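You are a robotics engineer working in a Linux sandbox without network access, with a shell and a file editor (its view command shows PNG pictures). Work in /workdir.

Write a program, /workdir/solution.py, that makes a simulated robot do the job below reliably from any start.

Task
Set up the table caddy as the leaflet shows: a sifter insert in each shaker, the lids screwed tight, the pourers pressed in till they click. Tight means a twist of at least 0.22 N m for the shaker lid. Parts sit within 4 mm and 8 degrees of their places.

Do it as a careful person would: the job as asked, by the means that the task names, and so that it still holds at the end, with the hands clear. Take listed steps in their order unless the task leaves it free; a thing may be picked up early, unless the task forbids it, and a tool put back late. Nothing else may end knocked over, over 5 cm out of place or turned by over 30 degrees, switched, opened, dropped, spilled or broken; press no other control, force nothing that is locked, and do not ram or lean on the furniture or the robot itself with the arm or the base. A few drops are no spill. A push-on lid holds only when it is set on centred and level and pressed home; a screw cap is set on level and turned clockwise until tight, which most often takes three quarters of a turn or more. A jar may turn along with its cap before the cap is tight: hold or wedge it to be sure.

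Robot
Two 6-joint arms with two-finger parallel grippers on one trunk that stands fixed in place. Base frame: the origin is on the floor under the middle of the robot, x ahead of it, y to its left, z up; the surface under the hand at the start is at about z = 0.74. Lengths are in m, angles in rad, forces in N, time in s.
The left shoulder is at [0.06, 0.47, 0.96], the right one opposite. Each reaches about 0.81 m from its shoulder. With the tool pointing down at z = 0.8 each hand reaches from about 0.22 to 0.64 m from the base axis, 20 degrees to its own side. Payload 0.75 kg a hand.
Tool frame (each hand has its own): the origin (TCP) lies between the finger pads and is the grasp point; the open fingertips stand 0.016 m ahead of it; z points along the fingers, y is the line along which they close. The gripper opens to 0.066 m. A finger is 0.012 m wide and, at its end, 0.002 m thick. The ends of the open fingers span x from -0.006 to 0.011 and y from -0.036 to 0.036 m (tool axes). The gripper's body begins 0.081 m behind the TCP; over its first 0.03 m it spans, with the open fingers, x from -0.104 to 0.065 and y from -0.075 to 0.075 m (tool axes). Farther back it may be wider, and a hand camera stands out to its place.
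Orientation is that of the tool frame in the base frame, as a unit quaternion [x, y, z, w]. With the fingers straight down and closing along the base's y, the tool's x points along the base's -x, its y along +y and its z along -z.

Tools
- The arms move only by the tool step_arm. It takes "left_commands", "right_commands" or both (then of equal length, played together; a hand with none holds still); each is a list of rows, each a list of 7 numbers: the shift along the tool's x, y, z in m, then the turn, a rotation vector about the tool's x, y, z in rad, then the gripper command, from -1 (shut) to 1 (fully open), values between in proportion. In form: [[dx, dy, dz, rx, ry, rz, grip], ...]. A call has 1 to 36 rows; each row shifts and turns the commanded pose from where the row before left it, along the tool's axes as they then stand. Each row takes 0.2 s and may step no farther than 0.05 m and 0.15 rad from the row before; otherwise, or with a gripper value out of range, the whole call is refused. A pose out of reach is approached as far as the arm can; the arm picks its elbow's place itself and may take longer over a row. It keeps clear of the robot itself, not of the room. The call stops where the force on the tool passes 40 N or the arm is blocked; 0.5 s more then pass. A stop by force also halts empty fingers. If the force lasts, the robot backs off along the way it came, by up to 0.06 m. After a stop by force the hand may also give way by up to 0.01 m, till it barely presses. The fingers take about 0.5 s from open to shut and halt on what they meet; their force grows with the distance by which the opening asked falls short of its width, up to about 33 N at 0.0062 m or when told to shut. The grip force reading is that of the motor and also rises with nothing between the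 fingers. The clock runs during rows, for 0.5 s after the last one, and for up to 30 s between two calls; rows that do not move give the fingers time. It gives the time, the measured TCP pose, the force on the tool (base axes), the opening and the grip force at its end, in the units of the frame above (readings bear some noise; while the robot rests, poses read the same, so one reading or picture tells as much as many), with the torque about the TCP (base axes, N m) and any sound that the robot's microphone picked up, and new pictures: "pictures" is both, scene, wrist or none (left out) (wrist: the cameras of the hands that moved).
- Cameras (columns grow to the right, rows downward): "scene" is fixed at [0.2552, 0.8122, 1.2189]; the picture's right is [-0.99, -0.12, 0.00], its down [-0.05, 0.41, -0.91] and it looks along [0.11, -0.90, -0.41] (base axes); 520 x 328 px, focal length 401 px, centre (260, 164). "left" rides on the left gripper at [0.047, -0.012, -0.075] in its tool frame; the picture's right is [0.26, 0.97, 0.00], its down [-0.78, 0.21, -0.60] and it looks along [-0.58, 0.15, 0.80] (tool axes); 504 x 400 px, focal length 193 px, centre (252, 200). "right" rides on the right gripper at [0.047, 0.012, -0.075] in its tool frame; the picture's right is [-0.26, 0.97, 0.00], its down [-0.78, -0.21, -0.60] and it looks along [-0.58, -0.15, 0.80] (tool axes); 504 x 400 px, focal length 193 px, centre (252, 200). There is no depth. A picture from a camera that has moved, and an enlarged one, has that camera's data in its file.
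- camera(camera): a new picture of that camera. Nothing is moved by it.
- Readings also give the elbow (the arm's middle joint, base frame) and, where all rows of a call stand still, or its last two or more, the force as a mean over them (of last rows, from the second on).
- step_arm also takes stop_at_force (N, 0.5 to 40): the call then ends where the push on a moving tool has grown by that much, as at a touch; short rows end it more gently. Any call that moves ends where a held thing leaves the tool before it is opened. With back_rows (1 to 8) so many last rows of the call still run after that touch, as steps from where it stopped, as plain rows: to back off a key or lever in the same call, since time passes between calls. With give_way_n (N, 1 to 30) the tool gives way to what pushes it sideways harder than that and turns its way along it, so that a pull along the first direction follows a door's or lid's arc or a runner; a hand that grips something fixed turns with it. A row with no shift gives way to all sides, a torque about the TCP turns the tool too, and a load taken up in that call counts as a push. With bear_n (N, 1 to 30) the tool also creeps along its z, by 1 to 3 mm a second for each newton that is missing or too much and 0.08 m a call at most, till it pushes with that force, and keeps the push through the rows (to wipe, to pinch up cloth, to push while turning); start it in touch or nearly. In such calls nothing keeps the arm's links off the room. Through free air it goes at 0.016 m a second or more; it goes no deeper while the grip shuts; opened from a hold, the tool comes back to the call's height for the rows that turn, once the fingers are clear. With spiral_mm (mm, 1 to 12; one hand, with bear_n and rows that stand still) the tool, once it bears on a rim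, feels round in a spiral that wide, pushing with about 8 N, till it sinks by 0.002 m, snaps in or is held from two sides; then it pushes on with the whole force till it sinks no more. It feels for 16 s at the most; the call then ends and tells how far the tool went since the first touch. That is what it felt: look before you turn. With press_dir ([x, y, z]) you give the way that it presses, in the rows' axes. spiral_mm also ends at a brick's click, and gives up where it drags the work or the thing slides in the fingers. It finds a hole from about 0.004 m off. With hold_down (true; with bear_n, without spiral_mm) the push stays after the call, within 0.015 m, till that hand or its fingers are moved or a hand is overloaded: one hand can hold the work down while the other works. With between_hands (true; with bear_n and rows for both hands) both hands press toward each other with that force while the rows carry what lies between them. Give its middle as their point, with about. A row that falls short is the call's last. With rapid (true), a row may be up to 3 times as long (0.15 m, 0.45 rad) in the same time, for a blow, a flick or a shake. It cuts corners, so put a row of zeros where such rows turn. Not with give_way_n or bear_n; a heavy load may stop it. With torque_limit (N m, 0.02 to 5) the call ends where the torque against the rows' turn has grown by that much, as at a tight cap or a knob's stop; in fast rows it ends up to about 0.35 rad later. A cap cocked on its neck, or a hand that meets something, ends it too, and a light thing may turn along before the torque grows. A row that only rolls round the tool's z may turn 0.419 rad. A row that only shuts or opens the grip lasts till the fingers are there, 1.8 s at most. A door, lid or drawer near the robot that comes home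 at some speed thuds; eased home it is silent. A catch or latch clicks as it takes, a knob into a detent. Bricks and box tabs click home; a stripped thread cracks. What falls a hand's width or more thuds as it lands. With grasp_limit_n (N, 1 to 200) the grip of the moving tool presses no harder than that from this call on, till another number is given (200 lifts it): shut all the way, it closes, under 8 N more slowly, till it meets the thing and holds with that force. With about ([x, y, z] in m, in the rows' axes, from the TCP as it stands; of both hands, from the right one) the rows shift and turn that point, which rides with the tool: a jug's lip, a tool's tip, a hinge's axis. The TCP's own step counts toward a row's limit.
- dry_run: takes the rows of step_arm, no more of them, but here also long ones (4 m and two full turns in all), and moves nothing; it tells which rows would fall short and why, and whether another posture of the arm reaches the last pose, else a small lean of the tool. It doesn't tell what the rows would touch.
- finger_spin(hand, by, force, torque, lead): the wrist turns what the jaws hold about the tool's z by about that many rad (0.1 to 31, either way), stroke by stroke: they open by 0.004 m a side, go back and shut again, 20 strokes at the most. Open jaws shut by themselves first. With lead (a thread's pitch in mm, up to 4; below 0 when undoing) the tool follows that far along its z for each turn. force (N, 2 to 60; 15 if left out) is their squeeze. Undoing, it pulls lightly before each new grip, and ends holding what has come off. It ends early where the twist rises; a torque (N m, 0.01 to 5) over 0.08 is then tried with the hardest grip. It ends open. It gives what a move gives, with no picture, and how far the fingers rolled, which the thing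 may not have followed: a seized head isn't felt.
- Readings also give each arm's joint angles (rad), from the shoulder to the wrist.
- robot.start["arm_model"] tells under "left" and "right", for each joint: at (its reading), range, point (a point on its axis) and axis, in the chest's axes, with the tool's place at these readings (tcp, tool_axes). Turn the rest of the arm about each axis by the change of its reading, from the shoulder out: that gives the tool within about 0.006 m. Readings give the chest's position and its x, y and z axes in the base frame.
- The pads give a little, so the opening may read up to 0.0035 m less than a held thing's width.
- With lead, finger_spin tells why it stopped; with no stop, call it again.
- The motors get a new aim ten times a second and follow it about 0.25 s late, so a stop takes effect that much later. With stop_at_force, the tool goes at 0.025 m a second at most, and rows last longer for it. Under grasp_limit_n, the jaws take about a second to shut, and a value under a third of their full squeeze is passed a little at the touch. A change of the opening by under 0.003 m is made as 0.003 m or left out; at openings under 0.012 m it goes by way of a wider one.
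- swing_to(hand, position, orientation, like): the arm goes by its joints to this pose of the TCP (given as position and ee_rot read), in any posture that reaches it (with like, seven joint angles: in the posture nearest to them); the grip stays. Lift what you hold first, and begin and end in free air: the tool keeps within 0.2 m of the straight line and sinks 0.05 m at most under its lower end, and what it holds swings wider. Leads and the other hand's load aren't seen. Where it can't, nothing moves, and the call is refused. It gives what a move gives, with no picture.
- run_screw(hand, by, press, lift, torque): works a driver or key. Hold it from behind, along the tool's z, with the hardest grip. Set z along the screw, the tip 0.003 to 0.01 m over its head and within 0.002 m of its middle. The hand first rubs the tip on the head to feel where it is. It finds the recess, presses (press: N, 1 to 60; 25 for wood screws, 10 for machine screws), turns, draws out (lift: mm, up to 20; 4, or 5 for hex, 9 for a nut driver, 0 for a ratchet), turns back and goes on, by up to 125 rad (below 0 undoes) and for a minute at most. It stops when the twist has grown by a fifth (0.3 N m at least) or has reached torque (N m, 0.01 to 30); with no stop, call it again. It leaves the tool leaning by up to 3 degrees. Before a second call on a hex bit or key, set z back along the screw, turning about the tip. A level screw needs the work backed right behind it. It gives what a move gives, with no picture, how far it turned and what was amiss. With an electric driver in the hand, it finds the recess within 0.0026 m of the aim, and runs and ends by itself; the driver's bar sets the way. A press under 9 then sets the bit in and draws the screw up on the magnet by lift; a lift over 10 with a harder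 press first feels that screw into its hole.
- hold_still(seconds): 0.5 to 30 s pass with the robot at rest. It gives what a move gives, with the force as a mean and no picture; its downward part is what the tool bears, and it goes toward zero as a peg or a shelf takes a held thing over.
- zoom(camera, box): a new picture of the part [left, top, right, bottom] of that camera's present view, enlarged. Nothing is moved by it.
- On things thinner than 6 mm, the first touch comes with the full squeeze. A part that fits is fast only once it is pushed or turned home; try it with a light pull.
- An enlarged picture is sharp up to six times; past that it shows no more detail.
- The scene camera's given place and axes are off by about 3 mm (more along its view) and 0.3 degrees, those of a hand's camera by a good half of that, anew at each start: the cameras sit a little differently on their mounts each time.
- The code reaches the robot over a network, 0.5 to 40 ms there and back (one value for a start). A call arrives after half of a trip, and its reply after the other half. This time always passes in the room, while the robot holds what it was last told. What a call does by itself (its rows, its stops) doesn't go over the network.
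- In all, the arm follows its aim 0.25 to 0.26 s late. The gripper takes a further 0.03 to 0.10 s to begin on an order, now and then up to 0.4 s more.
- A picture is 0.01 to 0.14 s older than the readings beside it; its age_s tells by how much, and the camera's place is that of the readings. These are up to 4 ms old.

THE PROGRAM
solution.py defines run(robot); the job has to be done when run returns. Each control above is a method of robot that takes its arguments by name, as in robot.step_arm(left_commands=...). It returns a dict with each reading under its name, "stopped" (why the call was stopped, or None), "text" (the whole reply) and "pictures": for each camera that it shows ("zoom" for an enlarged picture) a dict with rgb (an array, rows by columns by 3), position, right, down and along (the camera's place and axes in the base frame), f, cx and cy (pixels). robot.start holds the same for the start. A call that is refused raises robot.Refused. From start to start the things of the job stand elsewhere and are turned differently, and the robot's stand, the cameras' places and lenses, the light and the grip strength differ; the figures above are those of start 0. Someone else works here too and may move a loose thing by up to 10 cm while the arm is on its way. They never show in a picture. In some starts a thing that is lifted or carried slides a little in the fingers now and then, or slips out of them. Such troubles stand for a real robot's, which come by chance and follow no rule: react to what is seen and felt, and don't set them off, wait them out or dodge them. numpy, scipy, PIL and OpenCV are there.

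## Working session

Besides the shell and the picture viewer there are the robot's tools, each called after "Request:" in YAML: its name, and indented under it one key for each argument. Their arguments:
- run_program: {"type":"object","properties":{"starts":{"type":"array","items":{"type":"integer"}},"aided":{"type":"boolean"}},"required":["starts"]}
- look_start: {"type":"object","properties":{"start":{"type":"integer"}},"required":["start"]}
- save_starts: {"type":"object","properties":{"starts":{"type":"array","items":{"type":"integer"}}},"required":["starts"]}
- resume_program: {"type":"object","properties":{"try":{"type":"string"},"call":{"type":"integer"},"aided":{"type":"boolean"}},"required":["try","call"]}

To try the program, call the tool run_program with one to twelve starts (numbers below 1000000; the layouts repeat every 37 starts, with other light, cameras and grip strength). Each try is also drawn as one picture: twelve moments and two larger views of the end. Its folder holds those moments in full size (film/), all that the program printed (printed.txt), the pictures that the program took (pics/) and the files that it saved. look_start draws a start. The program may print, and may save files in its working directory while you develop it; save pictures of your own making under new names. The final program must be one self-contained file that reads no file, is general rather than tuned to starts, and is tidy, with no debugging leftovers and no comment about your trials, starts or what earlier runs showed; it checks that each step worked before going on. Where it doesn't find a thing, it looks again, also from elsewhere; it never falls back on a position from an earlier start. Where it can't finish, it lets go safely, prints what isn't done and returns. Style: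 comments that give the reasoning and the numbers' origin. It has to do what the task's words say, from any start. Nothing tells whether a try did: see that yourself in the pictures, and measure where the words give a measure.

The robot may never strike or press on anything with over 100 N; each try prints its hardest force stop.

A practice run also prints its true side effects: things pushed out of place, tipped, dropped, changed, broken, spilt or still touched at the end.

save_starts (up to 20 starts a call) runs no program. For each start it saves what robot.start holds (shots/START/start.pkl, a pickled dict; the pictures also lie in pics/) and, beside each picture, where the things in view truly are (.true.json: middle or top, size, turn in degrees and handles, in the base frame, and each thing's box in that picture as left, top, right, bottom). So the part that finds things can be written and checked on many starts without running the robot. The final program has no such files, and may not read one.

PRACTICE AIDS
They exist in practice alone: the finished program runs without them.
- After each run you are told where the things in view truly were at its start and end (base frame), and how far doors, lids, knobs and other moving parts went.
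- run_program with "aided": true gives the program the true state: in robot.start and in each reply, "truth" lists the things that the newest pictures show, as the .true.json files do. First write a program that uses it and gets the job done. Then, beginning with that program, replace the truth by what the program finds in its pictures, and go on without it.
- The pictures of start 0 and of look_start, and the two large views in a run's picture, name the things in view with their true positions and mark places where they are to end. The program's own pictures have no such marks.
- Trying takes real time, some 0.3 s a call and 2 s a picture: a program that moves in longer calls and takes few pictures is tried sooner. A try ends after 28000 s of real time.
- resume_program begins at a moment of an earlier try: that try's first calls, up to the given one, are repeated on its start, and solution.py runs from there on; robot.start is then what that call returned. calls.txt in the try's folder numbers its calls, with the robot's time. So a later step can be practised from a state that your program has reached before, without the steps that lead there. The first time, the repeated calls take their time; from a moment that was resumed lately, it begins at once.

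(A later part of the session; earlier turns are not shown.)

```bash
cd /workdir; cat src/62_hand.py src/55_kinds.py
```

```text
# ---------------------------------------------------------------- the hand and its grasps
PAD = 0.012  # the pads grip best this far ahead of the TCP
STAND_OFF = 0.075  # the hand looks at a part from this far back along its fingers
LIFT = 0.028  # holders and pockets are 0.02 m deep at most


def wire_box(x, y, z, step=0.016):
    """Points along the edges of a box."""
    axes = [np.linspace(a, b, int((b - a) / step) + 2) for a, b in (x, y, z)]
    points = grid(*axes)
    return points[sum(np.isin(points[:, k], axes[k][[0, -1]]) for k in range(3)) > 1]


# Rail, camera, the housing opposite and the wrist, in tool axes, from pictures of the gripper.
HAND_BODY = np.vstack([wire_box((-0.024, 0.024), (-0.076, 0.076), (-0.09, -0.056)),
                       wire_box((0.035, 0.068), (-0.026, 0.026), (-0.10, -0.064)),
                       wire_box((-0.108, -0.03), (-0.028, 0.028), (-0.146, -0.086), 0.025),
                       wire_box((-0.033, 0.033), (-0.033, 0.033), (-0.23, -0.11), 0.04)])
FOREARM_BODY = np.array([(x, y, z) for x in np.arange(-0.27, 0, 0.03) for y in (-0.04, 0, 0.04) for z in (-0.07, 0.04)])


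def hand_points(gap):
    """The hand as points. A finger widens and thickens from its tip to its root."""
    z = np.array([0.016, 0.010, 0.003, -0.005, -0.014, -0.024, -0.036, -0.05])
    half, thick = 0.0068 + 0.19 * (0.016 - z), 0.0025 + 0.53 * (0.016 - z)
    return np.vstack([np.c_[half * a, side * (gap / 2 + thick * b), z] for side in (1, -1)
                      for a, b in ((-1, 0), (1, 0), (-0.85, 1), (0, 1), (0.85, 1))] + [HAND_BODY])


def backed(T, by):
    """Tool poses drawn back along the fingers."""
    return T @ pose(-UP * by)


def grasp(z, yaw, lean):
    """The tool in a part's frame: its pads level with each other at height z, its fingers leaning."""
    return backed(pose(UP * z, tool_axes(yaw, lean, yaw)), PAD)


def pierces(kind, points):
    """Whether any of each set of points (..., n, 3), in the part's frame, lies within the part."""
    hit = False
    for solid in kind.solids:
        outline = solid[:len(solid) // 2]
        normals = np.cross(unit(np.roll(outline, -1, 0) - outline), UP)
        inside = (points @ normals.T - (outline * normals).sum(1)).max(-1) < 0.001
        hit = hit | (inside & (points[..., 2] > solid[0, 2] - 0.003) & (points[..., 2] < solid[-1, 2] + 0.003)).any(-1)
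    return hit


class Grasps:
    """The ways to hold one kind of part. `poses` has a row for each, with all its equal turns.

    bands: (height of the pads, width there, headings, cost)."""

    def __init__(self, kind, bands, most_lean):
        turns = [pose(R=R) for R in (turned(2 * np.pi, round(2 * np.pi / kind.period)) if kind.period else turned(2 * np.pi, 24))]
        poses, self.width, self.cost = [], [], []
        for z, width, yaws, cost in bands:
            for yaw, lean in itertools.product(yaws, span(most_lean, 0.15)):
                # The insert's flange is only just thicker than the fingertips' corners reach down.
                G = grasp(z + (0.006 * abs(np.sin(lean)) if kind is INSERT else 0), yaw, lean)
                if not pierces(kind, np.array([apply(backed(G, b), hand_points(width + 0.004)) for b in (0, 0.02)])).any():
                    poses.append(turns @ G)
                    self.width.append(width)
                    # A slight lean with the camera beneath gives the best view.
                    self.cost.append(cost + 0.8 * abs(lean - 0.25) + 0.3 * (lean < 0))
        self.poses, self.width, self.cost = np.array(poses), np.array(self.width), np.array(self.cost)
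        # At a seat, a hand that leans far sees little, and its camera comes close to the neighbours.
        self.seat_cost = 10 * np.maximum(np.arccos(-self.poses[:, 0, 2, 2].clip(-1, 1)) - 0.6, 0)


def bottle_grasps(kind, heights, neck_z, neck):
    """By two sides, by two cut corners, or by the neck. Low grips are only for moving it about."""
    return Grasps(kind, [(z, 0.045, [0], cost) for z, cost in heights]
                  + [(z, 0.0566, [np.pi / 4], cost + 1.5) for z, cost in heights]
                  + [(neck_z, neck, np.arange(4) * np.pi / 8, 1.5)], 2.7)


GRASPS = {
    **dict.fromkeys(SHAKERS, bottle_grasps(SHAKERS[0], [(0.044, 0), (0.032, 0.3), (0.016, 0.8), (0.009, 2.5)], 0.071, 0.038)),
    **dict.fromkeys(CRUETS, bottle_grasps(CRUETS[0], [(0.073, 0), (0.056, 0.2), (0.038, 0.4), (0.018, 1), (0.01, 2.5)], 0.113, 0.0244)),
    INSERT: Grasps(INSERT, [(0.0105, 0.036, [0], 0)], 1.5),
    LID: Grasps(LID, [(0.012, 0.046, [0], 0)], 1.5),
    POT: Grasps(POT, [(0.035, 0.03, [0], 0), (0.018, 0.03, [0], 0.5), (0.04, 0.03, [0], 1)], 2.7),
    CARD: Grasps(CARD, [(0.075, 0.002, [0], 0), (0.088, 0.002, [0], 1)], 1.2),
    POURER: Grasps(POURER, [(0.024, 0.0242, np.arange(24) * np.pi / 12, 0)], 1.35),
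}


def opening_for(width):
    return np.clip(width + 0.014, 0.026, FULL_GAP)


def grips(kind, width, gap):
    """Whether this gap is right for a grip. The pads give by 3.5 mm, a pourer's rubber by 9 mm more.
    A lying bottle may only roll square to the pads once it is lifted."""
    return (max(width - (0.012 if kind is POURER else 0.0045), NO_GAP) < gap
            < width + (0.01 if kind in BOTTLES else 0.003))


# What it costs to keep none, one, ... or all of the MARGINS.
CRAMPED = np.array([np.inf, 4.0, 1.5, 0.5, 0.0])
# Within EASE of its range's end a joint costs more and more: a stretched arm is soft and
# inexact, and a straight wrist makes the two rolls whirl.
EASE, STRAIN = np.array([0.2, 0.15, 0.5, 0.6, 0.4, 0.35]), np.array([2, 2, 3, 2, 3, 3])


def strain(arm, poses):
    q = arm.inverse(poses) - arm.errors[:6]
    slack = np.nan_to_num(np.minimum(q - JOINT_LOW, JOINT_HIGH - q), nan=-1)
    return np.where((slack > 0).all(-1), np.clip(1 - slack / EASE, 0, 1) ** 2 @ STRAIN, np.inf)


def effort(arm, heights, poses, gap, backs=(0,)):
    """The cost of having the tool at each pose, and at these distances back from it. A hand that
    comes from the whole stand-off is there to lift or lower something."""
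    cost = np.maximum(strain(arm, poses), strain(arm, backed(poses, backs[-1])))
    if backs[-1] == STAND_OFF:
        cost[np.isinf(strain(arm, pose(UP * LIFT) @ poses))] = np.inf
    kept = np.full(len(poses), len(MARGINS)) * np.isfinite(cost)
    for back in backs:
        k = np.flatnonzero(kept)
        kept[k] = np.minimum(kept[k], heights.room(backed(poses[k], back), hand_points(gap), 0.002))
    k = np.flatnonzero(kept)
    kept[k] = np.minimum(kept[k], heights.room(arm.links(arm.inverse(poses[k]))[0], FOREARM_BODY, 0.005))
    return cost + CRAMPED[kept]


def grasp_efforts(arms, heights, kind, poses, backs=(0, 0.02, 0.045, STAND_OFF), wider=0.0):
    """The cost for each pose of a part, arm, grasp and turn of that grasp."""
    grasps = GRASPS[kind]
    cost = np.full((len(poses), len(arms)) + grasps.poses.shape[:2], np.inf, np.float32)
    for a, arm in enumerate(arms):
        for width in np.unique(grasps.width):
            g = np.flatnonzero(grasps.width == width)
            for k in range(0, len(poses), 16):
                tools = poses[k:k + 16, None, None] @ grasps.poses[g]
                some = np.full(tools.shape[:3], np.inf)
                down = tools[..., 2, 2] < 0.1
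                some[down] = effort(arm, heights, tools[down], opening_for(width + wider), backs)
                cost[k:k + 16, a, g] = some
    return cost


def cheapest(cost):
    """Of each grasp's turns: the least cost, and which turn has it."""
    return cost.min(-1), cost.argmin(-1)
# ---------------------------------------------------------------- the kinds of parts

def tilted(angle, count):
    """Tipped by an angle towards each of several headings."""
    return [rot_z(a) @ rot_y(angle) for a in np.arange(count) * 2 * np.pi / count]


def turned(period, count):
    return [rot_z(a) for a in np.arange(count) * period / count]


def sketch(edges, count=48):
    """A few pieces that stand for them all in a first, wide search."""
    edges = [e for e in edges if e[5] != "glass" and (not e[4].any() or e[4][2] == 1)]
    total = np.cumsum([e[6] for e in edges])
    picked = np.unique(np.searchsorted(total, (np.arange(count) + 0.5) / count * total[-1]))
    return [(*edges[k][:6], total[-1] / len(picked)) for k in picked]


class Kind:
    """solids: (outline, from, to) in mm, which together hold the part.
    period: the turn about z after which it is the same again; 0 for a round part.
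    key: the paint of its label, if it has one. stances: the ways it may stand or lie.
    sure: a match that only the true part reaches; other places stay under 0.7 of it."""

    def __init__(self, name, edges, solids, period, key, stances, sure, sunk=22):
        self.name, self.period, self.key, self.stances, self.sure = name, period, key, stances, sure
        self.shape, self.sketch = Shape(edges), Shape(sketch(edges))
        # What still shows once it is in its place.
        self.seated = Shape([e for e in edges if e[0][2] > sunk])
        self.solids = [np.vstack([level(outline, z0), level(outline, z1)]) / 1000 for outline, z0, z1 in solids]
        self.hull = np.vstack(self.solids)
        # Points all over it, a centimetre or two apart.
        self.body = np.vstack([np.linspace(*np.split(s, 2), int(np.ptp(s[:, 2]) / 0.015) + 2).reshape(-1, 3)
                               for s in self.solids])
        self.height = self.hull[:, 2].max()
        self.middle = UP * self.height / 2
        self.radius = norm(self.hull - self.middle).max()

    def shapes(self, T):
        """Its shape and its sketch at such a pose. A standing pourer's plug is hidden in its holder or
        under its collar, and a lying one shows little but the outlines that a sketch leaves out."""
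        if self is POURER:
            return 2 * [self.seated if T[2, 2] > 0.9 else self.shape]
        return self.shape, self.sketch


# A bottle is square with cut corners. It stands, lies on a side, or lies on a cut corner.
BODY = np.array([(22.5, 17.5), (17.5, 22.5), (-17.5, 22.5), (-22.5, 17.5)])
BODY = np.vstack([BODY, -BODY])
BOTTLE_STANCES = [turned(np.pi / 2, 6), tilted(np.pi / 2, 24), [R @ rot_z(np.pi / 4) for R in tilted(np.pi / 2, 24)]]


def shaker(name, label, contents):
    return Kind(name, bottle_edges(label, contents, 34.2, 21.3, 51.5, 65, 78, 19, 16),
                [(BODY, 0, 60), (ring(19, 12), 60, 78)], np.pi / 2, label, BOTTLE_STANCES, 0.4)


def cruet(name, label, contents):
    return Kind(name, bottle_edges(label, contents, 63, 20.6, 79, 106, 122, 12.2, 8.7),
                [(BODY, 0, 90), (ring(19, 12), 90, 100), (ring(12.2, 12), 100, 122)], np.pi / 2, label,
                BOTTLE_STANCES, 0.4)


SHAKERS = [shaker("chilli flakes", "red", "flakes"), shaker("oregano", "green", "oregano"),
           shaker("cheese", "yellow", "cheese"), shaker("salt", "blue", "salt")]
CRUETS = [cruet("olive oil", "green", "olive"), cruet("chilli oil", "red", "red oil"),
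          cruet("vinegar", "purple", "vinegar")]
BOTTLES = SHAKERS + CRUETS
# Lids and inserts that have slid off the board lean on its edge.
INSERT = Kind("insert", insert_edges(), [(ring(15, 12), 0, 7.4), (ring(18, 12), 7.4, 13)], 0, None,
              [[np.eye(3)], tilted(0.8, 12)], 0.55, 7)
LID = Kind("lid", lid_edges(), [(ring(23, 12), 0, 20)], 0, None, [[np.eye(3)], tilted(0.53, 12)], 0.65, -1)
POT = Kind("toothpicks", pot_edges(), [(ring(15, 12), 0, 44), (ring(12, 12), 44, 62)], 0, None,
           [[np.eye(3)], tilted(np.pi / 2, 18), tilted(0.55, 8)], 0.45)
CARD = Kind("card", card_edges(), [(SHEET, 0, 100)], np.pi, None,
            [[R @ rot_x(lean) for R in turned(np.pi, 18) for lean in (0, -0.08, 0.08)]], 0.3)
POURER = Kind("pourer", pourer_edges(), [(ring(8.5, 12), 0, 18), (ring(12.5, 12), 18, 30), (ring(7.5, 8) + (3.5, 0), 30, 64)],
              2 * np.pi, None, [[np.eye(3)], tilted(np.pi / 2, 24)], 0.5, 17)
WANTED = {**dict.fromkeys(BOTTLES, 1), LID: 4, INSERT: 4, POURER: 3, CARD: 1, POT: 1}
# In the hand, a pale wall is seen from close by and mirrors the board; toothpicks hide the pot's far rim.
HELD = {INSERT: Shape(tube(18, 7.4, 12.2, "mirror", 0.7, (True, False)) + disc(18, 12.6, "white")
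                      + skyline(18.1, 12.6, "mirror", 0.7) + tube(15, 0.5, 7.4, "mirror", 0.7, (True, False))),
        POT: Shape(tube(15, 0, 42.5, "mirror", 1.0, (True, True)))}
# A pourer's collar, and its spout from the bend on. The bright cap and the tip's face count most.
COLLAR = Shape([(*e[:6], e[6] * (3 if e[5] == "steel" else 1)) for e in pourer_edges() if 17 < e[0][2] < 31])
SPOUT = Shape([(*e[:6], e[6] * (1 if e[4].any() else 4)) for e in pourer_edges() if e[0][2] > 48])
CADDY, LEAFLET = Shape(caddy_edges()), Shape(leaflet_edges())
```

```bash
cd /workdir; cat src/64_planning.py src/63_routes.py
```

```text
# ---------------------------------------------------------------- planning
REGRASP = 3.0  # the cost of setting a part down on its way, to take it again
# How the open hand may come to a part: how far out of square, how much wider than usual, and the cost.
# Only a lying bottle is taken out of square, by two sides; it rolls as the pads close.
APPROACHES = np.array([(0, 0, 0), (0, -0.007, 3), (0.35, 0.01, 2), (-0.35, 0.01, 2)])
LID_OPENING = 0.056  # the lid is 0.046 wide


def free_spots(heights, radius, count):
    """Places on the board with nothing within a radius: roomy ones, and spread all over it."""
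    clear = (abs(heights.plain - BOARD_Z) < 0.001).reshape(MAP_SHAPE)
    room = cv2.distanceTransform(clear.astype(np.uint8), cv2.DIST_L2, 5) * MAP_STEP
    places = level(MAP_CORNER + (np.argwhere(room > radius) + 0.5) * MAP_STEP, BOARD_Z)
    room, apart, spots = room[room > radius], np.full(len(places), 0.1), []
    while len(spots) < count and apart.max(initial=0) > 0.03:
        spots.append(places[(apart * np.minimum(room, 0.07) * (apart > 0.03)).argmax()])
        apart = np.minimum(apart, norm(places - spots[-1]))
    return np.array(spots).reshape(-1, 3)


def put_downs(world, heights, kind, stance=None):
    """Poses in which a part can wait, upright unless a stance is given. Small parts can also wait on
    the caddy, which often takes up all the room that both hands reach."""
    pockets = [world.caddy @ pose([*PLACES[k.name][:2], -POCKET_DEPTH]) for k in CRUETS if world.is_free(k.name)]
    upright, more = stance is None, []
    if kind is CARD and upright:  # from corner to corner of a pocket, leaning on its rim
        poses = [T @ pose(R=R @ rot_z(np.pi / 4) @ rot_x(0.19)) for T in pockets for R in turned(2 * np.pi, 4)]
        return np.reshape(poses, (-1, 4, 4))
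    if kind is POT and upright:
        more = pockets
    if kind in (LID, INSERT) and upright:  # where the walls between the pockets meet the back wall
        more = [world.caddy @ pose([x, 0.06, 0]) for x in (-0.07, 0, 0.07)]
    stance = turned(kind.period, 1 + 3 * (kind in BOTTLES) + 5 * (kind is POURER)) if upright else stance
    spots = free_spots(heights, norm(kind.hull[:, :2]).max() + 0.005, 40 if len(stance) == 1 else 20)
    poses = np.vstack([resting(kind, R, spots) for R in stance])
    poses = poses[[past_edge(world.board, BOARD_SIZE, apply(T, kind.hull)).max() < -0.006 for T in poses]]
    more = np.reshape(more, (-1, 4, 4))
    return np.vstack([poses[heights.room(poses, kind.body, -0.002) > 1],
                      more[heights.room(more, kind.body, -POCKET_DEPTH - 0.002) > 1]])


def shunned(tools, failed):
    """The cost of coming with the hand turned much as it was when something went wrong."""
    return sum(3 * np.exp(-norm(tools[..., :3, :3] - T[:3, :3]).sum(-1)) for T in failed)


class Leg:
    """One carry: this arm takes the part by a grasp and brings it to a seat, or to a pose on the board."""

    def __init__(self, cost, part, arm, hold, approach, width, goal, seat):
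        self.cost, self.part, self.arm, self.hold, self.width = cost, part, arm, hold, width
        self.goal, self.seat = goal, seat
        self.taking = pose(R=rot_z(approach[0])) @ hold  # the tool in the part's frame before the pads square it
        self.opening = opening_for(width + approach[1])


class Planner:
    """Finds the cheapest way for a part to a seat, with up to two stops on the way."""

    def __init__(self, world, arms):
        self.world, self.arms, self.known = world, arms, {}

    def remember(self, key, compute):
            self.known[key] = compute()

    def taking(self, part):
        """For each arm and grasp: its cost, and the turn and the approach that have this cost."""
        def compute():
            heights, grasps = self.world.heights(part, *(part.seat.under if part.seat else [])), GRASPS[part.kind]
            cost = []
            for roll, wider, extra in APPROACHES[:4 if part.kind in BOTTLES and abs(part.pose[2, 2]) < 0.6 else 2]:
                T = part.pose @ pose(R=rot_z(roll))
                some, tools = grasp_efforts(self.arms, heights, part.kind, T[None], wider=wider)[0], T @ grasps.poses
                some[:, (grasps.width != 0.045) & (roll != 0)] = np.inf
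                lever = norm((backed(tools, -PAD)[..., :3, 3] - apply(T, 0.85 * part.kind.middle))[..., :2])
                extra += 8 * (lever > 0.036)  # a bottle that lies would pivot about its neck
                cost.append(some + extra + shunned(tools, part.failed))
            cost = np.array(cost)
            return cost.min((0, 3)) + grasps.cost, cost.min(0).argmin(-1), APPROACHES[cost.min(3).argmin(0)]
        return self.remember(part, compute)

    def seat_efforts(self, seat, heights, turn=np.eye(4)):
        """The hand needs room at the seat, and also while the part is tipped on its way in."""
        cost = grasp_efforts(self.arms, heights, seat.kind, (seat.pose @ turn)[None])[0]
        for a, arm in enumerate(self.arms):
            T = tipped(seat, arm, rise=-EASING[seat.kind][3]) @ turn
            cost[a] = np.maximum(cost[a], grasp_efforts([arm], heights, seat.kind, T[None], backs=(0,))[0, 0])
        grasps = GRASPS[seat.kind]
        return cost + grasps.seat_cost[:, None] + shunned(seat.pose @ turn @ grasps.poses, seat.failed)

    def seating(self, seat, *others, gone=None):
        """As it will be once the seats `others` are filled, and the part `gone` is in the hand."""
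        def compute():
            extra = [Part(s.kind, s.pose) for s in others]
            self.world.parts += extra
            heights = self.world.heights(gone, *seat.under)
            del self.world.parts[len(self.world.parts) - len(extra):]
            return cheapest(self.seat_efforts(seat, heights))
        return self.remember((seat, others, gone), compute)

    def least(self, seat, *others):
        return (self.seating(seat, *others)[0] + GRASPS[seat.kind].cost).min()

    def stops(self, part, seats):
        """Poses to set a part down at, the seat of each if any, and their grasps' costs and turns."""
        kind, lying = part.kind, bool(abs(part.pose[2, 2]) < 0.6)
        leaning = bool(kind in (LID, INSERT) and part.pose[2, 2] < 0.8)
        rolled = bool(lying and kind.period == np.pi / 2 and abs(part.pose[2, :2]).min() > 0.4)

        def compute():
            heights, poses = self.world.heights(), []
            # A lying part may first have to be turned round, to be taken from its top end.
            # A flat one that leans far may be let go tilted, to rock back onto its foot.
            for stance in ([None] + lying * [[R @ rot_z(np.pi / 4 * rolled) for R in tilted(np.pi / 2, 12)]]
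                           + leaning * [tilted(0.6, 6)]):
                poses += list(put_downs(self.world, heights, kind, stance))
            stops, cost = [(T, None) for T in poses], grasp_efforts(self.arms, heights, kind, np.reshape(poses, (-1, 4, 4)))
            for seat in seats if kind is POURER else []:  # it can wait loosely in any cruet, turned any way
                heights, turns = self.world.heights(*seat.under), [pose(R=R) for R in turned(2 * np.pi, 12)]
                stops += [(seat.pose @ turn, seat) for turn in turns]
                cost = np.vstack([cost, [self.seat_efforts(seat, heights, turn) for turn in turns]])
            return stops, *cheapest(cost)
        return self.remember((id(GRASPS[kind]), lying, rolled, leaning), compute)

    def first_leg(self, part, seat, seats):
        """The first carry of the best way, with the whole way's cost; None if there is none."""
        grasps = GRASPS[part.kind]
        take, take_turn, approach = self.taking(part)
        put, put_turn = self.seating(seat, gone=part if norm(part.middle - seat.mouth[:3, 3]) < 0.2 else None)

        def leg(costs, turns, goal, to):
            a, g = np.unravel_index(costs.argmin(), costs.shape)
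            hold = grasps.poses[g, take_turn[a, g]]
            # The part's frame is turned by one of its equal turns, so that the hold stays the same.
            return Leg(costs[a, g], part, self.arms[a], hold, approach[a, g], grasps.width[g],
                       goal @ grasps.poses[g, turns[a, g]] @ inv(hold), to)

        best = leg(take + put, put_turn, seat.pose, seat)
        if best.cost > REGRASP + 0.3 and np.isfinite(take.min() + put.min()):
            stops, cost, turn = self.stops(part, seats)
            if stops:
                onward = (cost + grasps.cost + put).min((1, 2)) + REGRASP
                if ((take + cost).min((1, 2)) + onward).min() > 4 * REGRASP:
                    onward = np.minimum(onward, (cost + grasps.cost + (cost + onward[:, None, None]).min(0)).min((1, 2)) + REGRASP)
                total = take + cost + onward[:, None, None]
                k = total.min((1, 2)).argmin()
                best = min(best, leg(total[k], turn[k], *stops[k]), key=lambda leg: leg.cost)
        return best if np.isfinite(best.cost) else None

    def next_leg(self, pairs):
        """Of these (part, seat) pairs, the one to go on with: a cheap one, and before all one whose
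        seat would be hard to get at once the others are filled. The pourers begin far from the tray,
        so that one can be handed over in a nearer cruet."""
        seats = list(dict.fromkeys(seat for _, seat in pairs))
        empty = [s for s in seats if s.occupant is None]
        legs = []
        for part, seat in pairs:
            leg = self.first_leg(part, seat, empty) if seat.occupant in (None, part) else None
            if leg:
                now, last = self.least(seat), self.least(seat, *(s for s in empty if s is not seat))
                far = norm((seat.mouth - self.world.tray)[:2, 3]) * (seat.kind is POURER)
                legs.append((min(leg.cost, 8) - 2 * min(last - now, 8) - 100 * far - 50 * bool(part.seat), leg))
        return min(legs, key=lambda pair: pair[0], default=(0, None))[1]


# How a part is eased in: it is tipped, its lowest point dips into the mouth, slides to the
# mouth's wall, which centres it, and then it is set upright. The numbers are the distance of
# that point from the axis, the angle, how far inside the wall it dips, how deep, how far it is
# pushed past the wall, and how deep it is set upright. A lid goes over its neck, so its lowest
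# point starts outside. A shaker rocks in its pocket, so its neck gives way to an insert.
# A pourer's plug tapers, so it goes straight in.
EASING = {**dict.fromkeys(SHAKERS, (0.030, 0.15, 0.003, 0.003, 0.002, 0.006)),
          **dict.fromkeys(CRUETS, (0.030, 0.12, 0.003, 0.003, 0.002, 0.006)),
          POT: (0.015, 0.2, 0.003, 0.003, 0.002, 0.006), INSERT: (0.015, 0.27, 0.0035, 0.0035, 0.004, 0.004),
          LID: (0.020, 0.2, -0.002, 0.006, 0.0015, 0.009), CARD: (0.028, 0.25, 0.006, 0.008, 0.002, 0.008),
          POURER: (0.008, 0, -0.0007, 0.003, 0, 0.005)}


def low_side(seat, arm):
    """A part is tipped towards the shoulder, since a soft arm that presses down drifts the other
    way; a bottle over its nearest corner, the card over its nearer end."""
    mouth = seat.mouth
    turn = heading(arm.shoulder - mouth[:3, 3]) - heading(mouth[:, 0])
    if seat.kind.period == np.pi / 2:
        turn -= wrap(turn - np.pi / 4, np.pi / 2)
    elif seat.kind is CARD:
        turn -= wrap(turn, np.pi)
    return compass(heading(mouth[:, 0]) + turn)


def tipped(seat, arm, share=1.0, slide=0.0, rise=0.0, mouth=None):
    """The part's pose over its seat, tipped by a share of its angle, then slid and raised."""
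    reach, angle = EASING[seat.kind][:2]
    mouth, side = seat.mouth if mouth is None else mouth, low_side(seat, arm)
    low = mouth[:3, 3] + side * reach
    return pose(low + side * slide + UP * rise, rot(np.cross(UP, side) * angle * share)) @ pose(-low) @ mouth


def twist_plan(world, arms, lid):
    """The arm and the run of tool poses, clockwise from above, for the strokes that turn a lid.
    A long run needs few strokes, and an upright hand turns by its wrist alone."""
    heights, best = world.heights(lid, *lid.seat.under), (np.inf, None, None)
    for arm, holds in itertools.product(arms, GRASPS[LID].poses[:, ::-1]):
        tools = lid.pose @ holds
        cost = effort(arm, heights, tools, LID_OPENING)
        cost[~(norm(arm.inverse(tools) - arm.inverse(np.roll(tools, 1, 0))) < 1)] = np.inf  # the wrist's range ends there
        entry = effort(arm, heights, tools, LID_OPENING, (0.02, 0.045, STAND_OFF))
        for first, count in itertools.product(range(len(tools)), range(3, 11)):
            run = (first + np.arange(count)) % len(tools)
            total = cost[run].max() + entry[run].max() / 2 + 16 / (count - 1) + 2 * (1 + tools[0, 2, 2]) + holds[0, 2, 0] / 2
            if total < best[0]:
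                best = total, arm, holds[run]
    return best[1:]


def spout_plan(world, arms, pourer, angle):
    """The arm, and the run of tool poses, for turning a pourer where it sits."""
    grasps, poses = GRASPS[POURER], pourer.pose @ pose(R=rot_z(np.linspace(0, angle, 3)))
    cost = grasp_efforts(arms, world.heights(pourer, *pourer.seat.under), POURER, poses).max(0)[..., 0]
    cost += grasps.cost + grasps.seat_cost
    a, g = np.unravel_index(cost.argmin(), cost.shape)
    return arms[a] if np.isfinite(cost[a, g]) else None, poses @ grasps.poses[g, 0]


def seats_cost(world, arms, caddy):
    """What the empty seats will cost, each in its turn, with the caddy at this pose."""
    model, costs = World(world.board, caddy), []
    model.leaflet = world.leaflet
    for seats, real_seats in zip(model.steps, world.steps):
        costs += [Planner(model, arms).least(seat) for seat, real in zip(seats, real_seats) if not real.filled]
        for seat in seats:
            model.parts.append(Part(seat.kind, seat.pose))
            model.parts[-1].seat = seat
    return np.minimum(costs, 30)


def wall_grasp(world, arms, shift):
    """The cost, arm, tool pose and width for sliding the caddy by a wall between two empty pockets.
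    The pull should pass near its middle, or it turns."""
    heights, best = world.heights(caddy_top=-POCKET_DEPTH), (np.inf, None, None, 0)
    for one, other in itertools.combinations([k.name for k in BOTTLES if world.is_free(k.name)], 2):
        a, b = (apply(world.caddy, [*PLACES[name][:2], -0.009]) for name in (one, other))
        if norm(b - a) < 0.075:
            tools = np.array([pose((a + b) / 2) @ grasp(0, heading(b - a) + side * np.pi / 2, lean)
                              for side in (1, -1) for lean in span(0.6, 0.15)])
            lever = abs(np.cross((a + b) / 2 - world.caddy[:3, 3], unit(shift))[2])
            for arm in arms:
                cost = 60 * lever + 3 * (1 + tools[:, 2, 2]) + np.maximum(
                    *(effort(arm, heights, pose(by) @ tools, 0.04, (0, 0.03, STAND_OFF)) for by in (0 * shift, shift)))
                best = min(best, (cost.min(), arm, tools[cost.argmin()], norm(b - a) - PLACES[one][2]), key=lambda g: g[0])
    return best


def slide_plan(world, arms):
    """At the board's far edge some seats are out of easy reach. Returns the shift that helps most,
    and the grasp for it; or None. The caddy stays within 0.038 m of where it stood."""
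    now = seats_cost(world, arms, world.caddy)
    if now.max(initial=0) < 6:
        return None
    heights, best, plan = world.heights(caddy_top=BOARD_Z - CADDY_Z), now.sum() - 4, None
    foot = level(rectangle(0, 0, *CADDY_SIZE, 0.008)[0][:, :2], BOARD_Z - CADDY_Z + 0.003)
    for far, way in grid([0.025, 0.038], np.pi + span(1.2, 0.4)):
        shift = (world.first_caddy - world.caddy)[:3, 3] + far * compass(way)
        path = pose(np.outer(np.linspace(0.2, 1, 9), shift)) @ world.caddy
        if norm(shift) > 0.012 and heights.room(path, foot).min() > 0:
            cost, *hold = wall_grasp(world, arms, shift)
            if np.isfinite(cost):
                cost = cost / 2 + seats_cost(world, arms, path[-1]).sum()
                if cost < best:
                    best, plan = cost, (shift, *hold)
    return plan
# ---------------------------------------------------------------- ways through the air
# What a second of travel costs beyond itself while it keeps none, one, ... or all of the MARGINS.
RISK = np.array([300, 40, 12, 3, 0])
# A joint's change counts as this many seconds for each rad, at the speed of Arm.travel.
PACE = np.array([2.7, 2.5, 2.0, 1.0, 1.3, 1.3])


def side_pose(arm, x, y, z, yaw=0.0, lean=0.0, towards=0.0):
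    """A pose of the right hand, y counted outward; for the left hand, its mirror image."""
    return pose([x, -arm.side * y, z], tool_axes(arm.side * yaw, lean, arm.side * towards))


def route(arm, heights, start, goal, body):
    """The poses to travel through, each with the speed on the way to it. They are chosen from
    poses above the two ends; a stretched arm can only rise if it also draws in."""
    poses = [start, goal, side_pose(arm, 0.36, 0.25, 1.1)]
    for T in (start, goal):
        inward = unit((arm.shoulder - T[:3, 3]) * [1, 1, 0])
        poses += [shifted(T, rise * (UP + k * inward)) for rise in (0.035, 0.08, 0.14, 0.21) for k in (0, 0.6, 1.4)]
    poses = np.array(poses)
    poses = poses[np.isfinite(strain(arm, poses)) | (np.arange(len(poses)) < 2)]
    q = arm.inverse(poses)
    cost = norm((q[:, None] - q) * PACE) + 0.8  # each call ends with a pause
    risks = {}
    while True:  # only the stretches of the best way so far are checked
        before, way = dijkstra(cost, indices=1, return_predecessors=True)[1], [0]
        while way[-1] != 1:
            way.append(before[way[-1]])
        stretches = list(zip(way, way[1:]))
        if all(s in risks for s in stretches):
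            return [(poses[j], 0.4 if risks[i, j] else 1.0) for i, j in stretches]
        for i, j in set(stretches) - set(risks):
            forearms, tools = arm.links(np.linspace(q[i], q[j], int(10 * cost[i, j]))[1:-1])
            kept = np.minimum(heights.room(tools, body, 0.015), heights.room(forearms, FOREARM_BODY, 0.015))
            risks[i, j] = risks[j, i] = RISK[kept].mean() * (cost[i, j] - 0.8)
            cost[i, j] = cost[j, i] = cost[i, j] + risks[i, j]


def viewpoints(arms, heights, target, count, distance=0.2, front=np.zeros(3)):
    """A few (arm, tool pose) from which a place shows clear of things and fingers: from different
    sides, and rather from its front."""
    ray = unit(np.array([-0.15, 0, 1]))  # in tool axes: in the upper half of the picture
    R = np.array([tool_axes(towards + turn, lean, towards) for towards in np.arange(12) * np.pi / 6
                  for lean in (0.1, 0.35, 0.65) for turn in (0, 0.8, -0.8, 1.6, -1.6, np.pi)] * 3)
    far = np.repeat(distance * np.array([0.8, 1.1, 1.5]), len(R) // 3)
    looks = R @ ray
    sight = target - looks[:, None] * np.linspace(0.035, far, 20).T[..., None]
    blocked = (heights.plain[heights.cells(sight[..., 0], sight[..., 1])] > sight[..., 2]).any(1)
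    poses = np.array([pose(target - looks * far[:, None] - R @ arm.mount[:3, 3], R) for arm in arms])
    cost = np.array([effort(arm, heights, T, FULL_GAP, (-0.03, 0)) for arm, T in zip(arms, poses)])
    cost += 8 * blocked + 2 * far / distance + 4 * looks @ front
    chosen = []
    while len(chosen) < count and np.isfinite(cost.min()):
        a, k = np.unravel_index(cost.argmin(), cost.shape)
        chosen.append((arms[a], poses[a, k]))
        cost += 6 * np.exp(-(norm(looks - looks[k]) / 0.5) ** 2)
        cost[a] -= 0.5  # a change of arms takes time
    return sorted(chosen, key=lambda c: c[0].name)
```

```bash
cd /workdir; cat src/58_world.py src/60_finding.py
```

```text
# ---------------------------------------------------------------- what stands where
TRAY_Z, TRAY_SIZE = 0.758, np.array([0.13, 0.195])
POCKET_DEPTH = 0.020
HOLDERS = {CARD: grid([-0.04, 0.04], [-0.011, 0.011], [0.012]), POURER: level(ring(0.012, 8), 0.018)}  # on the tray
MAP_CORNER, MAP_STEP, MAP_SHAPE = np.array([0.0, -0.9]), 0.003, (360, 600)
MARGINS = (0.002, 0.005, 0.010, 0.020)  # room kept to the side, from the least to the wanted


def past_edge(T, size, points):
    """How far points lie outside a level oblong; below zero within it."""
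    return (abs(apply(inv(T), points)[..., :2]) - size / 2).max(-1)


class Part:
    """A part of the job. `seat` is the place that it sits in; it is `done` once it stays there."""

    def __init__(self, kind, T):
        self.kind, self.pose, self.seat, self.done = kind, T, None, False
        # A lid is then turned till it is tight, and a pourer till it points the right way.
        self.turned, self.strokes, self.finished = 0.0, 0, False
        self.failed = []  # tool poses at which taking it has gone wrong
        self.trusted = False  # whether a search has shown it where a close look did not

    @property
    def middle(self):
        return apply(self.pose, self.kind.middle)

    @property
    def shape(self):
        return self.kind.seated if self.seat else self.kind.shapes(self.pose)[0]

    @property
    def solids(self):
        return [apply(self.pose, s) for s in self.kind.solids]


class Seat:
    """A place that takes a part: a pocket of the caddy, or the top of what sits in the seat `below`."""

    def __init__(self, world, kind, below=None):
        self.world, self.kind, self.below = world, kind, below
        self.failed = []  # tool poses at which a part did not go in
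        # How far the part's foot goes down past the mouth. A lid comes onto the insert's flange.
        self.depth = {INSERT: 0.0074, LID: 0.0106, POURER: 0.0178}.get(kind, POCKET_DEPTH)
        if below is None:
            self.name, self.local = kind.name, pose([*PLACES[kind.name][:2], 0])
        else:
            self.name, self.local = below.name, shifted(below.local, UP * (below.kind.height - below.depth))

    @property
    def mouth(self):
        """The part's pose as its foot is about to go in."""
        return self.world.caddy @ self.local

    @property
    def pose(self):
        return shifted(self.mouth, -UP * self.depth)

    @property
    def occupant(self):
        return next((p for p in self.world.parts if p.seat is self), None)

    @property
    def under(self):
        return [] if self.below is None else [self.below.occupant] + self.below.under

    @property
    def filled(self):
        return self.occupant is not None and self.occupant.done

    @property
    def finished(self):
        return self.filled and (self.kind not in (LID, POURER) or self.occupant.finished)


class Heights:
    """How high the things reach over each spot of the table, widened by each of the MARGINS."""

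    def __init__(self, solids, sill):
        self.sill = sill
        heights = np.zeros(MAP_SHAPE, np.float32)
        for corners in sorted(solids, key=lambda s: s[:, 2].max()):
            cells = np.round(((corners[:, :2] - MAP_CORNER) / MAP_STEP - 0.5) * 16).astype(np.int32)
            cv2.fillConvexPoly(heights, cv2.convexHull(cells[:, ::-1].copy()), float(corners[:, 2].max()), shift=4)
        self.plain = heights.ravel()
        self.wide = []
        for margin in MARGINS:  # filling has already added half a cell
            n = int(margin / MAP_STEP)
            disc = norm(grid(span(n, 1), span(n, 1))) <= n + 0.3
            self.wide.append(cv2.dilate(heights, disc.reshape(2 * n + 1, -1).astype(np.uint8)).ravel())

    @staticmethod
    def cells(x, y):
        i = np.clip((x - MAP_CORNER[0]) / MAP_STEP, 0, MAP_SHAPE[0] - 1).astype(np.int32)
        j = np.clip((y - MAP_CORNER[1]) / MAP_STEP, 0, MAP_SHAPE[1] - 1).astype(np.int32)
        return i * MAP_SHAPE[1] + j

    def room(self, poses, points, spare=0.0):
        """How many of the MARGINS a body keeps at each pose; `spare` is its room beneath."""
        points = np.float32(np.c_[points, np.ones(len(points))].T)
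        kept = np.zeros(len(poses), int)
        for k in range(0, len(poses), 1000):
            x, y, z = (np.float32(poses[k:k + 1000, axis]) @ points for axis in range(3))
            z[(y < self.sill) & (abs(z - 1.017) < 0.035)] = 0  # the window's sill juts out of the wall
            cells, z = self.cells(x, y), z - np.float32(spare)
            kept[k:k + 1000] = sum((wide.take(cells) < z).all(1) for wide in self.wide)
        return kept


class World:
    """Poses of the board's top, the caddy, the tray and the leaflet; and the parts."""

    def __init__(self, board, caddy):
        self.board, self.caddy = board, caddy
        self.tray = self.leaflet = None
        self.first_caddy = caddy
        self.holders, self.parts = [], []  # holders: (kind, the pose of a part that stands in it)
        self.doubts = []  # blocks in which a lost part may stand
        shakers, cruets = ([Seat(self, kind) for kind in kinds] for kinds in (SHAKERS, CRUETS))
        inserts = [Seat(self, INSERT, seat) for seat in shakers]
        # The leaflet's steps, in its order.
        self.steps = [shakers, inserts, [Seat(self, LID, seat) for seat in inserts], [Seat(self, POT)],
                      [Seat(self, CARD)], cruets, [Seat(self, POURER, seat) for seat in cruets]]

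    def move_caddy(self, T):
        """It stays level on the board, and takes its parts along."""
        T = flat_pose(*T[:2, 3], heading(T[:, 0]), CADDY_Z)
        for part in self.parts:
            if self.on_caddy(part.pose):
                part.pose = T @ inv(self.caddy) @ part.pose
        self.caddy = T

    def on_caddy(self, T):
        return past_edge(self.caddy, CADDY_SIZE, T[:3, 3]) < -0.003

    def of(self, *kinds):
        return [p for p in self.parts if p.kind in kinds]

    @property
    def lacking(self):
        return [kind for kind, count in WANTED.items() if len(self.of(kind)) < count]

    def is_free(self, name):
        return not any(p.seat and p.seat.name == name for p in self.parts)

    def caddy_solid(self, top=0.0):
        return apply(self.caddy, grid([-0.145, 0.145], [-0.08, 0.08], [BOARD_Z - CADDY_Z, top]))

    def pockets(self):
        """Which cells of a map of heights lie in the caddy's pockets."""
        return Heights([apply(self.caddy, level(rectangle(*place, 0.005)[0][:, :2], 0)) for place in PLACES.values()], 0).plain > 0

    def furniture(self):
        """The room's measures are counted from the board's middle, as pictures of it give them."""
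        solids = [apply(self.board, s) for s in (
            grid([-0.21, 1], [-1, 1], [TABLE_Z - BOARD_Z]),
            grid([-0.16, 0.16], [-0.44, 0.44], [0]),
            grid([-1, 1], [-1, -0.6], [2]),  # the wall
            grid([0.05, 0.35], [0.54, 0.85], [0.06]))]  # the towel
        solids.append(grid([0, 0.13], [-0.3, 0.3], [2]))  # the robot's own trunk
        if self.tray is not None:
            solids.append(apply(self.tray, grid(*np.outer(TRAY_SIZE / 2, [-1, 1]), [0])))
        if self.leaflet is not None:  # as steps, and as a block over its stand
            solids += [apply(self.leaflet, grid([x - 0.005, 0.22], [-0.212, 0.212], [1.73 * x + 0.003]))
                       for x in np.arange(1, 31) / 200]
        return solids + [apply(T, HOLDERS[kind]) for kind, T in self.holders] + self.doubts

    def heights(self, *without, caddy_top=0.0):
        return Heights(self.furniture() + [self.caddy_solid(caddy_top)]
                       + [s for p in self.parts if p not in without for s in p.solids], self.board[1, 3] - 0.545)
# ---------------------------------------------------------------- finding the parts
SEARCH_STEP = 0.007
FIXED = 1e-4  # a sigma that holds an unknown in its place


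def tilt_play(kind, T):
    """How far a resting part may tilt about the base's x and y: the card about its foot, since its
    holder is wider than itself, and other parts only where they do not rest on a flat side."""
    leans = T[2, 2] < 0.99 and (kind is POURER or abs(T[2, 2]) > 0.1)
    free = abs(T[:2, 0]).round() if kind is CARD else np.full(2, leans)
    return np.maximum(0.08 * free, FIXED)


def resting(kind, R, places):
    """Poses with the part's middle over these places (x, y, level), its lowest point on the level."""
    poses = np.tile(pose(R=R), (len(places), 1, 1))
    poses[:, :3, 3] = places - np.r_[(R @ kind.middle)[:2], (kind.hull @ R[2]).min()]
    return poses


def hide(views, solids):
    """Takes what is already known out of the pictures, so that it is not found again as something else."""
    for v in views:
        for corners in solids:
            if (apply(inv(v.T), corners)[:, 2] > 0.02).all():
                cv2.fillConvexPoly(v.free, cv2.convexHull(np.round(v.project(corners)).astype(np.int32)), 0)


def table_cells(board, near=None, far=0.0):
    """Places on the board and on the table round it, from its front edge and the wall on."""
    cells = apply(board, grid(np.arange(-0.21, 0.39, SEARCH_STEP), np.arange(-0.6, 0.6, SEARCH_STEP), [0])) * [1, 1, 0]
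    return cells if near is None else cells[norm(cells[:, :2] - near[:2]) < far]


def places_for(kind, stance, world, cells):
    """The cells where a part may rest in this stance, each with the height of what bears it."""
    board, tray = past_edge(world.board, BOARD_SIZE, cells), past_edge(world.tray, TRAY_SIZE, cells)
    upright = stance[0][2, 2]
    if kind is CARD:  # it stands only in its holder
        return cells[tray < 0] + UP * TRAY_Z
    if kind in (LID, INSERT) and 0.1 < upright < 0.99:
        return cells[abs(board - 0.005) < 0.012] + UP * TABLE_Z
    board[past_edge(world.caddy, CADDY_SIZE, cells) < 0] = np.nan
    rim = 0.012 if kind is INSERT else 0  # the tray's white corners would pass for inserts
    return np.vstack([cells[tray < -rim] + UP * TRAY_Z, cells[(board < 0.005) & (tray > rim)] + UP * BOARD_Z,
                      cells[board > 0] + UP * TABLE_Z])


def shows_holes(views, T):
    """From 0 to 1: how plainly an insert's seven holes show, each darker than the face round it."""
    holes = level(np.vstack([[0, 0], ring(8, 6)]), 12.6) / 1000
    face = level(np.vstack([ring(4.2, 6), ring(8, 12)[1::2], ring(14, 6)]), 12.6) / 1000
    best = 0.0
    for v, R in itertools.product(views, turned(np.pi / 3, 6)):
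        if unit(apply(inv(T), v.eye))[2] > 0.4 and v.sees(apply(T, face)).all():
            dark, light = (v.colours(v.project(apply(T, points @ R)))[:, 2] for points in (holes, face))
            best = max(best, np.sort(light)[3] - dark.max())
    return min(best / 0.1, 1)


def shows_picks(views, T):
    """From -0.4 to 0.6: how plainly a pot's top shows the fine stripes of toothpicks."""
    middle, stripes = apply(T, UP * 0.053), []
    for v in views:
        uv = v.project(middle) + grid(span(0.009, 0.001), span(0.009, 0.001)) / v.pixel_size(middle)
        if sample(v.free, uv, True).mean() > 0.9:
            light = v.colours(uv)[:, 2].reshape(19, 19)
            stripes.append(np.median(abs(light - cv2.blur(light, (5, 5)))))
    return min(np.median(stripes) / 0.05, 1) - 0.4 if stripes else 0.0


def spout_turned(views, T, margin):
    """A standing pourer's heading shows only in the thin end of its spout, which stands out from
    what lies on both sides of it, and in its bright tip. Returns the pose at the heading that shows
    best, if that beats the present one by this factor."""
    turns, along = np.arange(120) * np.pi / 60, np.array([0.45, 0.6, 0.75, 0.9, 1])
    spouts = apply(T, np.c_[0.0082 * along, 0 * along, 0.0477 + 0.016 * along] @ rot_z(-turns))
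    total, count = 0, 0.5
    for v in views:
        uv, size = v.project(spouts), v.pixel_size(spouts[0, 0])
        radius, blur = (0.0035 - 0.001 * along[:, None]) / size, max(1.2, 0.0007 / size)
        across = unit(uv[:, -1:] - uv[:, :1])[..., ::-1] * [1, -1]
        steps = [norm(v.colours(uv + side * across * (radius + blur)) - v.colours(uv + side * across * (radius - blur)))
                 for side in (1, -1)]
        tip = v.colours(uv[:, -1:])[..., 2] - v.colours(uv[:, -1:] + ring(radius[-1] + blur, 8))[..., 2]
        seen = v.sees(spouts).all(1)
        total += seen * (np.minimum(*steps)[:, :-1].clip(0, 0.3).mean(1) + tip.clip(0, 0.3).mean(1) / 2)
        count += seen
    scores = total / count
    scores += (np.roll(scores, 1) + np.roll(scores, -1)) / 2
    return T @ pose(R=rot_z(turns[scores.argmax()])) if scores.max() > margin * scores[abs(wrap(turns)) < 0.1].max() else T


def nearest_views(views, place):
    return views and [v for v, good in zip(views, sharpest(views, place[None], 8)) if good[0]]


def verdict(kind, views, T):
    """How well a part shows at a pose, on the scale of kind.sure."""
    match = kind.shapes(T)[0].match(views, T[None], 0.002)[0]
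    match *= 0.93 if tilt_play(kind, T).max() > FIXED else 1  # a leaning part fits more easily
    detail = {INSERT: shows_holes, POT: shows_picks}.get(kind)  # white and steel have a faint outline
    return match + (0.2 * detail(views, T) if detail else 0)


def polish(kind, views, T, far, turn, step):
    """The best pose on a fine grid near T, then fitted to the edges; with its match first."""
    middle, shape = apply(T, kind.middle), kind.shapes(T)[0]
    views = nearest_views(views, middle)
    if not views:
        return 0.0, T
    shifts = grid(span(far, step), span(far, step), [0])
    poses = np.vstack([np.tile(pose(middle, rot_z(yaw)) @ pose(-middle) @ T, (len(shifts), 1, 1)) for yaw in span(turn, 0.08)])
    poses[:, :3, 3] += np.tile(shifts, (len(poses) // len(shifts), 1))
    T = poses[shape.match(views, poses, 1.3 * step).argmax()]
    T = shape.fit(views, T, [0.004, 0.004, 0.0004 if kind is CARD else 0.002, *tilt_play(kind, T), 0.06 if turn else FIXED])
    if kind is POURER and T[2, 2] > 0.99:
        T = spout_turned(views, T, 1)
    return verdict(kind, views, T), T


def settle(kind, views, T):
    """Like polish, for a part that may lie any way: among ever closer scattered poses."""
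    views, chance = nearest_views(views, apply(T, kind.middle)), np.random.default_rng(0)
    if not views:
        return 0.0, T
    for size in (1, 0.7, 0.4, 0.25):
        twists = chance.normal(size=(1500, 6)) * size * [0.004, 0.004, 0.004, 0.12, 0.12, 0.25]
        poses = T @ pose(kind.middle + twists[:, :3], Rotation.from_rotvec(twists[:, 3:]).as_matrix()) @ pose(-kind.middle)
        T = poses[kind.shape.match(views, poses, 0.0015 + 0.0025 * size).argmax()]
    T = kind.shape.fit(views, T, [0.002] * 3 + [0.04] * 3, (0.002, 0.001))
    if T[2, 2] > 0.99:  # it simply stands
        T = flat_pose(*T[:2, 3], heading(T[:, 0]), T[2, 3])
    return verdict(kind, views, T), T


def best_few(kind, views, poses, count):
    """Of many poses the likeliest few, each at another place."""
    if not len(poses):
        return
    shape, outline = kind.shapes(poses[-1])
    poses = poses[np.argsort(-outline.match(views, poses, 0.004, 4))[:150 * count]]
    scores = shape.match(views, poses, 0.004)
    middles = poses[:, :3, :3] @ kind.middle + poses[:, :3, 3]
    for _ in range(count):
        k = scores.argmax()
        if scores[k] > 0.1:
            yield poses[k]
        scores[norm(middles - middles[k]) < 0.025] = 0


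def sightings(kind, stance, views, places, count):
    """The best few places for one stance, as (match, pose)."""
    return [polish(kind, views, T, 0.005, 0.16 * (len(stance) > 1), 0.0025)
            for T in best_few(kind, views, np.vstack([resting(kind, R, places) for R in stance]), count)]


def tumbled(kind, world, cells):
    """The poses in which a part may have come to rest over these cells: at any angle, on whatever
    is there, and borne on both sides of its middle."""
    heights, poses = world.heights(), []
    ground = np.where(world.pockets() & (heights.plain < CADDY_Z + 0.001), CADDY_Z - POCKET_DEPTH, heights.plain)
    rolls = turned(kind.period, 1 + 2 * bool(kind.period) + 2 * (kind is POURER))
    for tilt in np.arange(8) * np.pi / 12:
        for R in (R @ roll for R in tilted(tilt, 1 + int(21 * np.sin(tilt))) for roll in rolls):
            body = (kind.body - kind.middle) @ R.T
            under = heights.cells(cells[:, :1] + body[:, 0], cells[:, 1:2] + body[:, 1])
            z = (ground[under] - body[:, 2]).max(1, keepdims=True)
            bears, along = heights.wide[1][under] > z + body[:, 2] - 0.2 * kind.radius, body[:, :2] @ R[:2, 2]
            stays = bears[:, along >= 0].any(1) & bears[:, along <= 0].any(1) & (z[:, 0] < CADDY_Z + kind.radius)
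            poses.append(pose(np.c_[cells[:, :2], z][stays] - R @ kind.middle, R))
    return np.vstack(poses)


def look_round(kind, views, world, middle, far):
    """The best (match, pose) in any stance within `far` of a place."""
    cells = grid(span(far, SEARCH_STEP), span(far, SEARCH_STEP), [0]) + middle * [1, 1, 0]
    found = [f for stance in kind.stances
             for f in sightings(kind, stance, views, places_for(kind, stance, world, cells), 1)]
    return max(found, key=lambda f: f[0], default=(0.0, None))


def right_way_round(kind, views, world, match, T):
    """A lying part looks much the same turned about its label, or about the middle of its wall.
    What has toppled off the board most often points away from it."""
    if abs(T[2, 2]) > 0.1 or kind not in BOTTLES + [POT]:
        return match, T
    plain = kind.shape.paints == (kind.key or "mirror")
    centre = apply(T, kind.shape.points[plain].mean(0))
    other = polish(kind, views, pose(centre, rot_z(np.pi)) @ pose(-centre) @ T, 0.005, 0.08, 0.0025)
    outward = np.diff(past_edge(world.board, BOARD_SIZE, centre + np.outer([0, 0.01], T[:3, 2])))[0] / 0.01
    keep = match + 0.1 * outward * (T[2, 3] < BOARD_Z + 0.016) > other[0]
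    return max(match, other[0]), T if keep else other[1]


def find_tray(views, world):
    """The tray is the one large patch on the board that is neither yellow nor wood."""
    grey = from_above(views, [~np.logical_or(*board_and_wood(v)) for v in views], TRAY_Z)
    cells = level(TABLE_CORNER + 0.004 * np.argwhere(grey >= 0), 0)
    grey *= (past_edge(world.board, BOARD_SIZE, cells) < -0.01).reshape(grey.shape)
    tray = best_box(grey, TRAY_SIZE, span(np.pi / 2, 0.04))
    return None if tray is None else flat_pose(*tray, TRAY_Z)


def find_leaflet(views, world):
    """It stands behind the board and faces the robot."""
    poses = np.array([world.board @ flat_pose(*t, TABLE_Z - BOARD_Z)
                      for t in grid(np.arange(0.16, 0.3, 0.008), span(0.2, 0.008), span(0.24, 0.04))])
    return LEAFLET.fit(views, poses[LEAFLET.match(views, poses, 0.006).argmax()],
                       [0.005, 0.005, FIXED, FIXED, FIXED, 0.03], (0.006, 0.003))


def find_parts(views, world, near=None, far=0.0, share=1.0):
    """Adds the parts that the world still lacks, if they reach this share of a sure match.
    Returns faint sightings of any not found.

    Standing parts on the board come first, being quick to find; the search widens for the rest.
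    Near a given place it also takes in parts that lean on something or lie on the caddy."""
    views, cells, faint = [v.copy() for v in views], table_cells(world.board, near, far), []
    hide(views, [s for p in world.parts for s in p.solids] + [world.caddy_solid()] * (near is None)
         + [apply(world.leaflet, on_leaflet(-212, 212, 0, 303) / 1000)])
    for wide, kind in itertools.product((False, True)[near is not None:], world.lacking):
        missing = WANTED[kind] - len(world.of(kind))
        some = cells if wide else cells[past_edge(world.board, BOARD_SIZE, cells) < 0.01]
        if not (missing and len(some) and views):
            continue
        seen = [f for stance in kind.stances[:None if wide else 1]
                for f in sightings(kind, stance, views, places_for(kind, stance, world, some), missing + 1)]
        if wide and near is not None:
            seen += [settle(kind, views, T) for T in best_few(kind, views, tumbled(kind, world, some), missing + 2)]
        for match, T in sorted(seen, key=lambda f: -f[0]):
            middle = apply(T, kind.middle)
            if not missing or match < 0.5 * kind.sure or not any(v.sees(middle) for v in views):
                continue
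            match, T = right_way_round(kind, views, world, *max(
                polish(kind, views, T, 0, 0, 0.002), look_round(kind, views, world, middle, 0.007), key=lambda f: f[0]))
            if any(look_round(rival, views, world, middle, 0.035)[0] > match for rival in world.lacking
                   if kind.key and rival.key == kind.key and rival is not kind):
                continue  # a part of the other bottle with a label of this colour
            if match > kind.sure * share if wide else match > kind.sure and T[2, 2] > 0.99:
                world.parts.append(Part(kind, T))
                world.parts[-1].match = match  #D
                hide(views, world.parts[-1].solids)
                missing -= 1
            elif wide and all(other is not kind or norm(place - middle) > 0.025 for _, other, place in faint):
                faint.append((match / kind.sure, kind, middle))
    return sorted((f for f in faint if f[1] in world.lacking), key=lambda f: -f[0])
```

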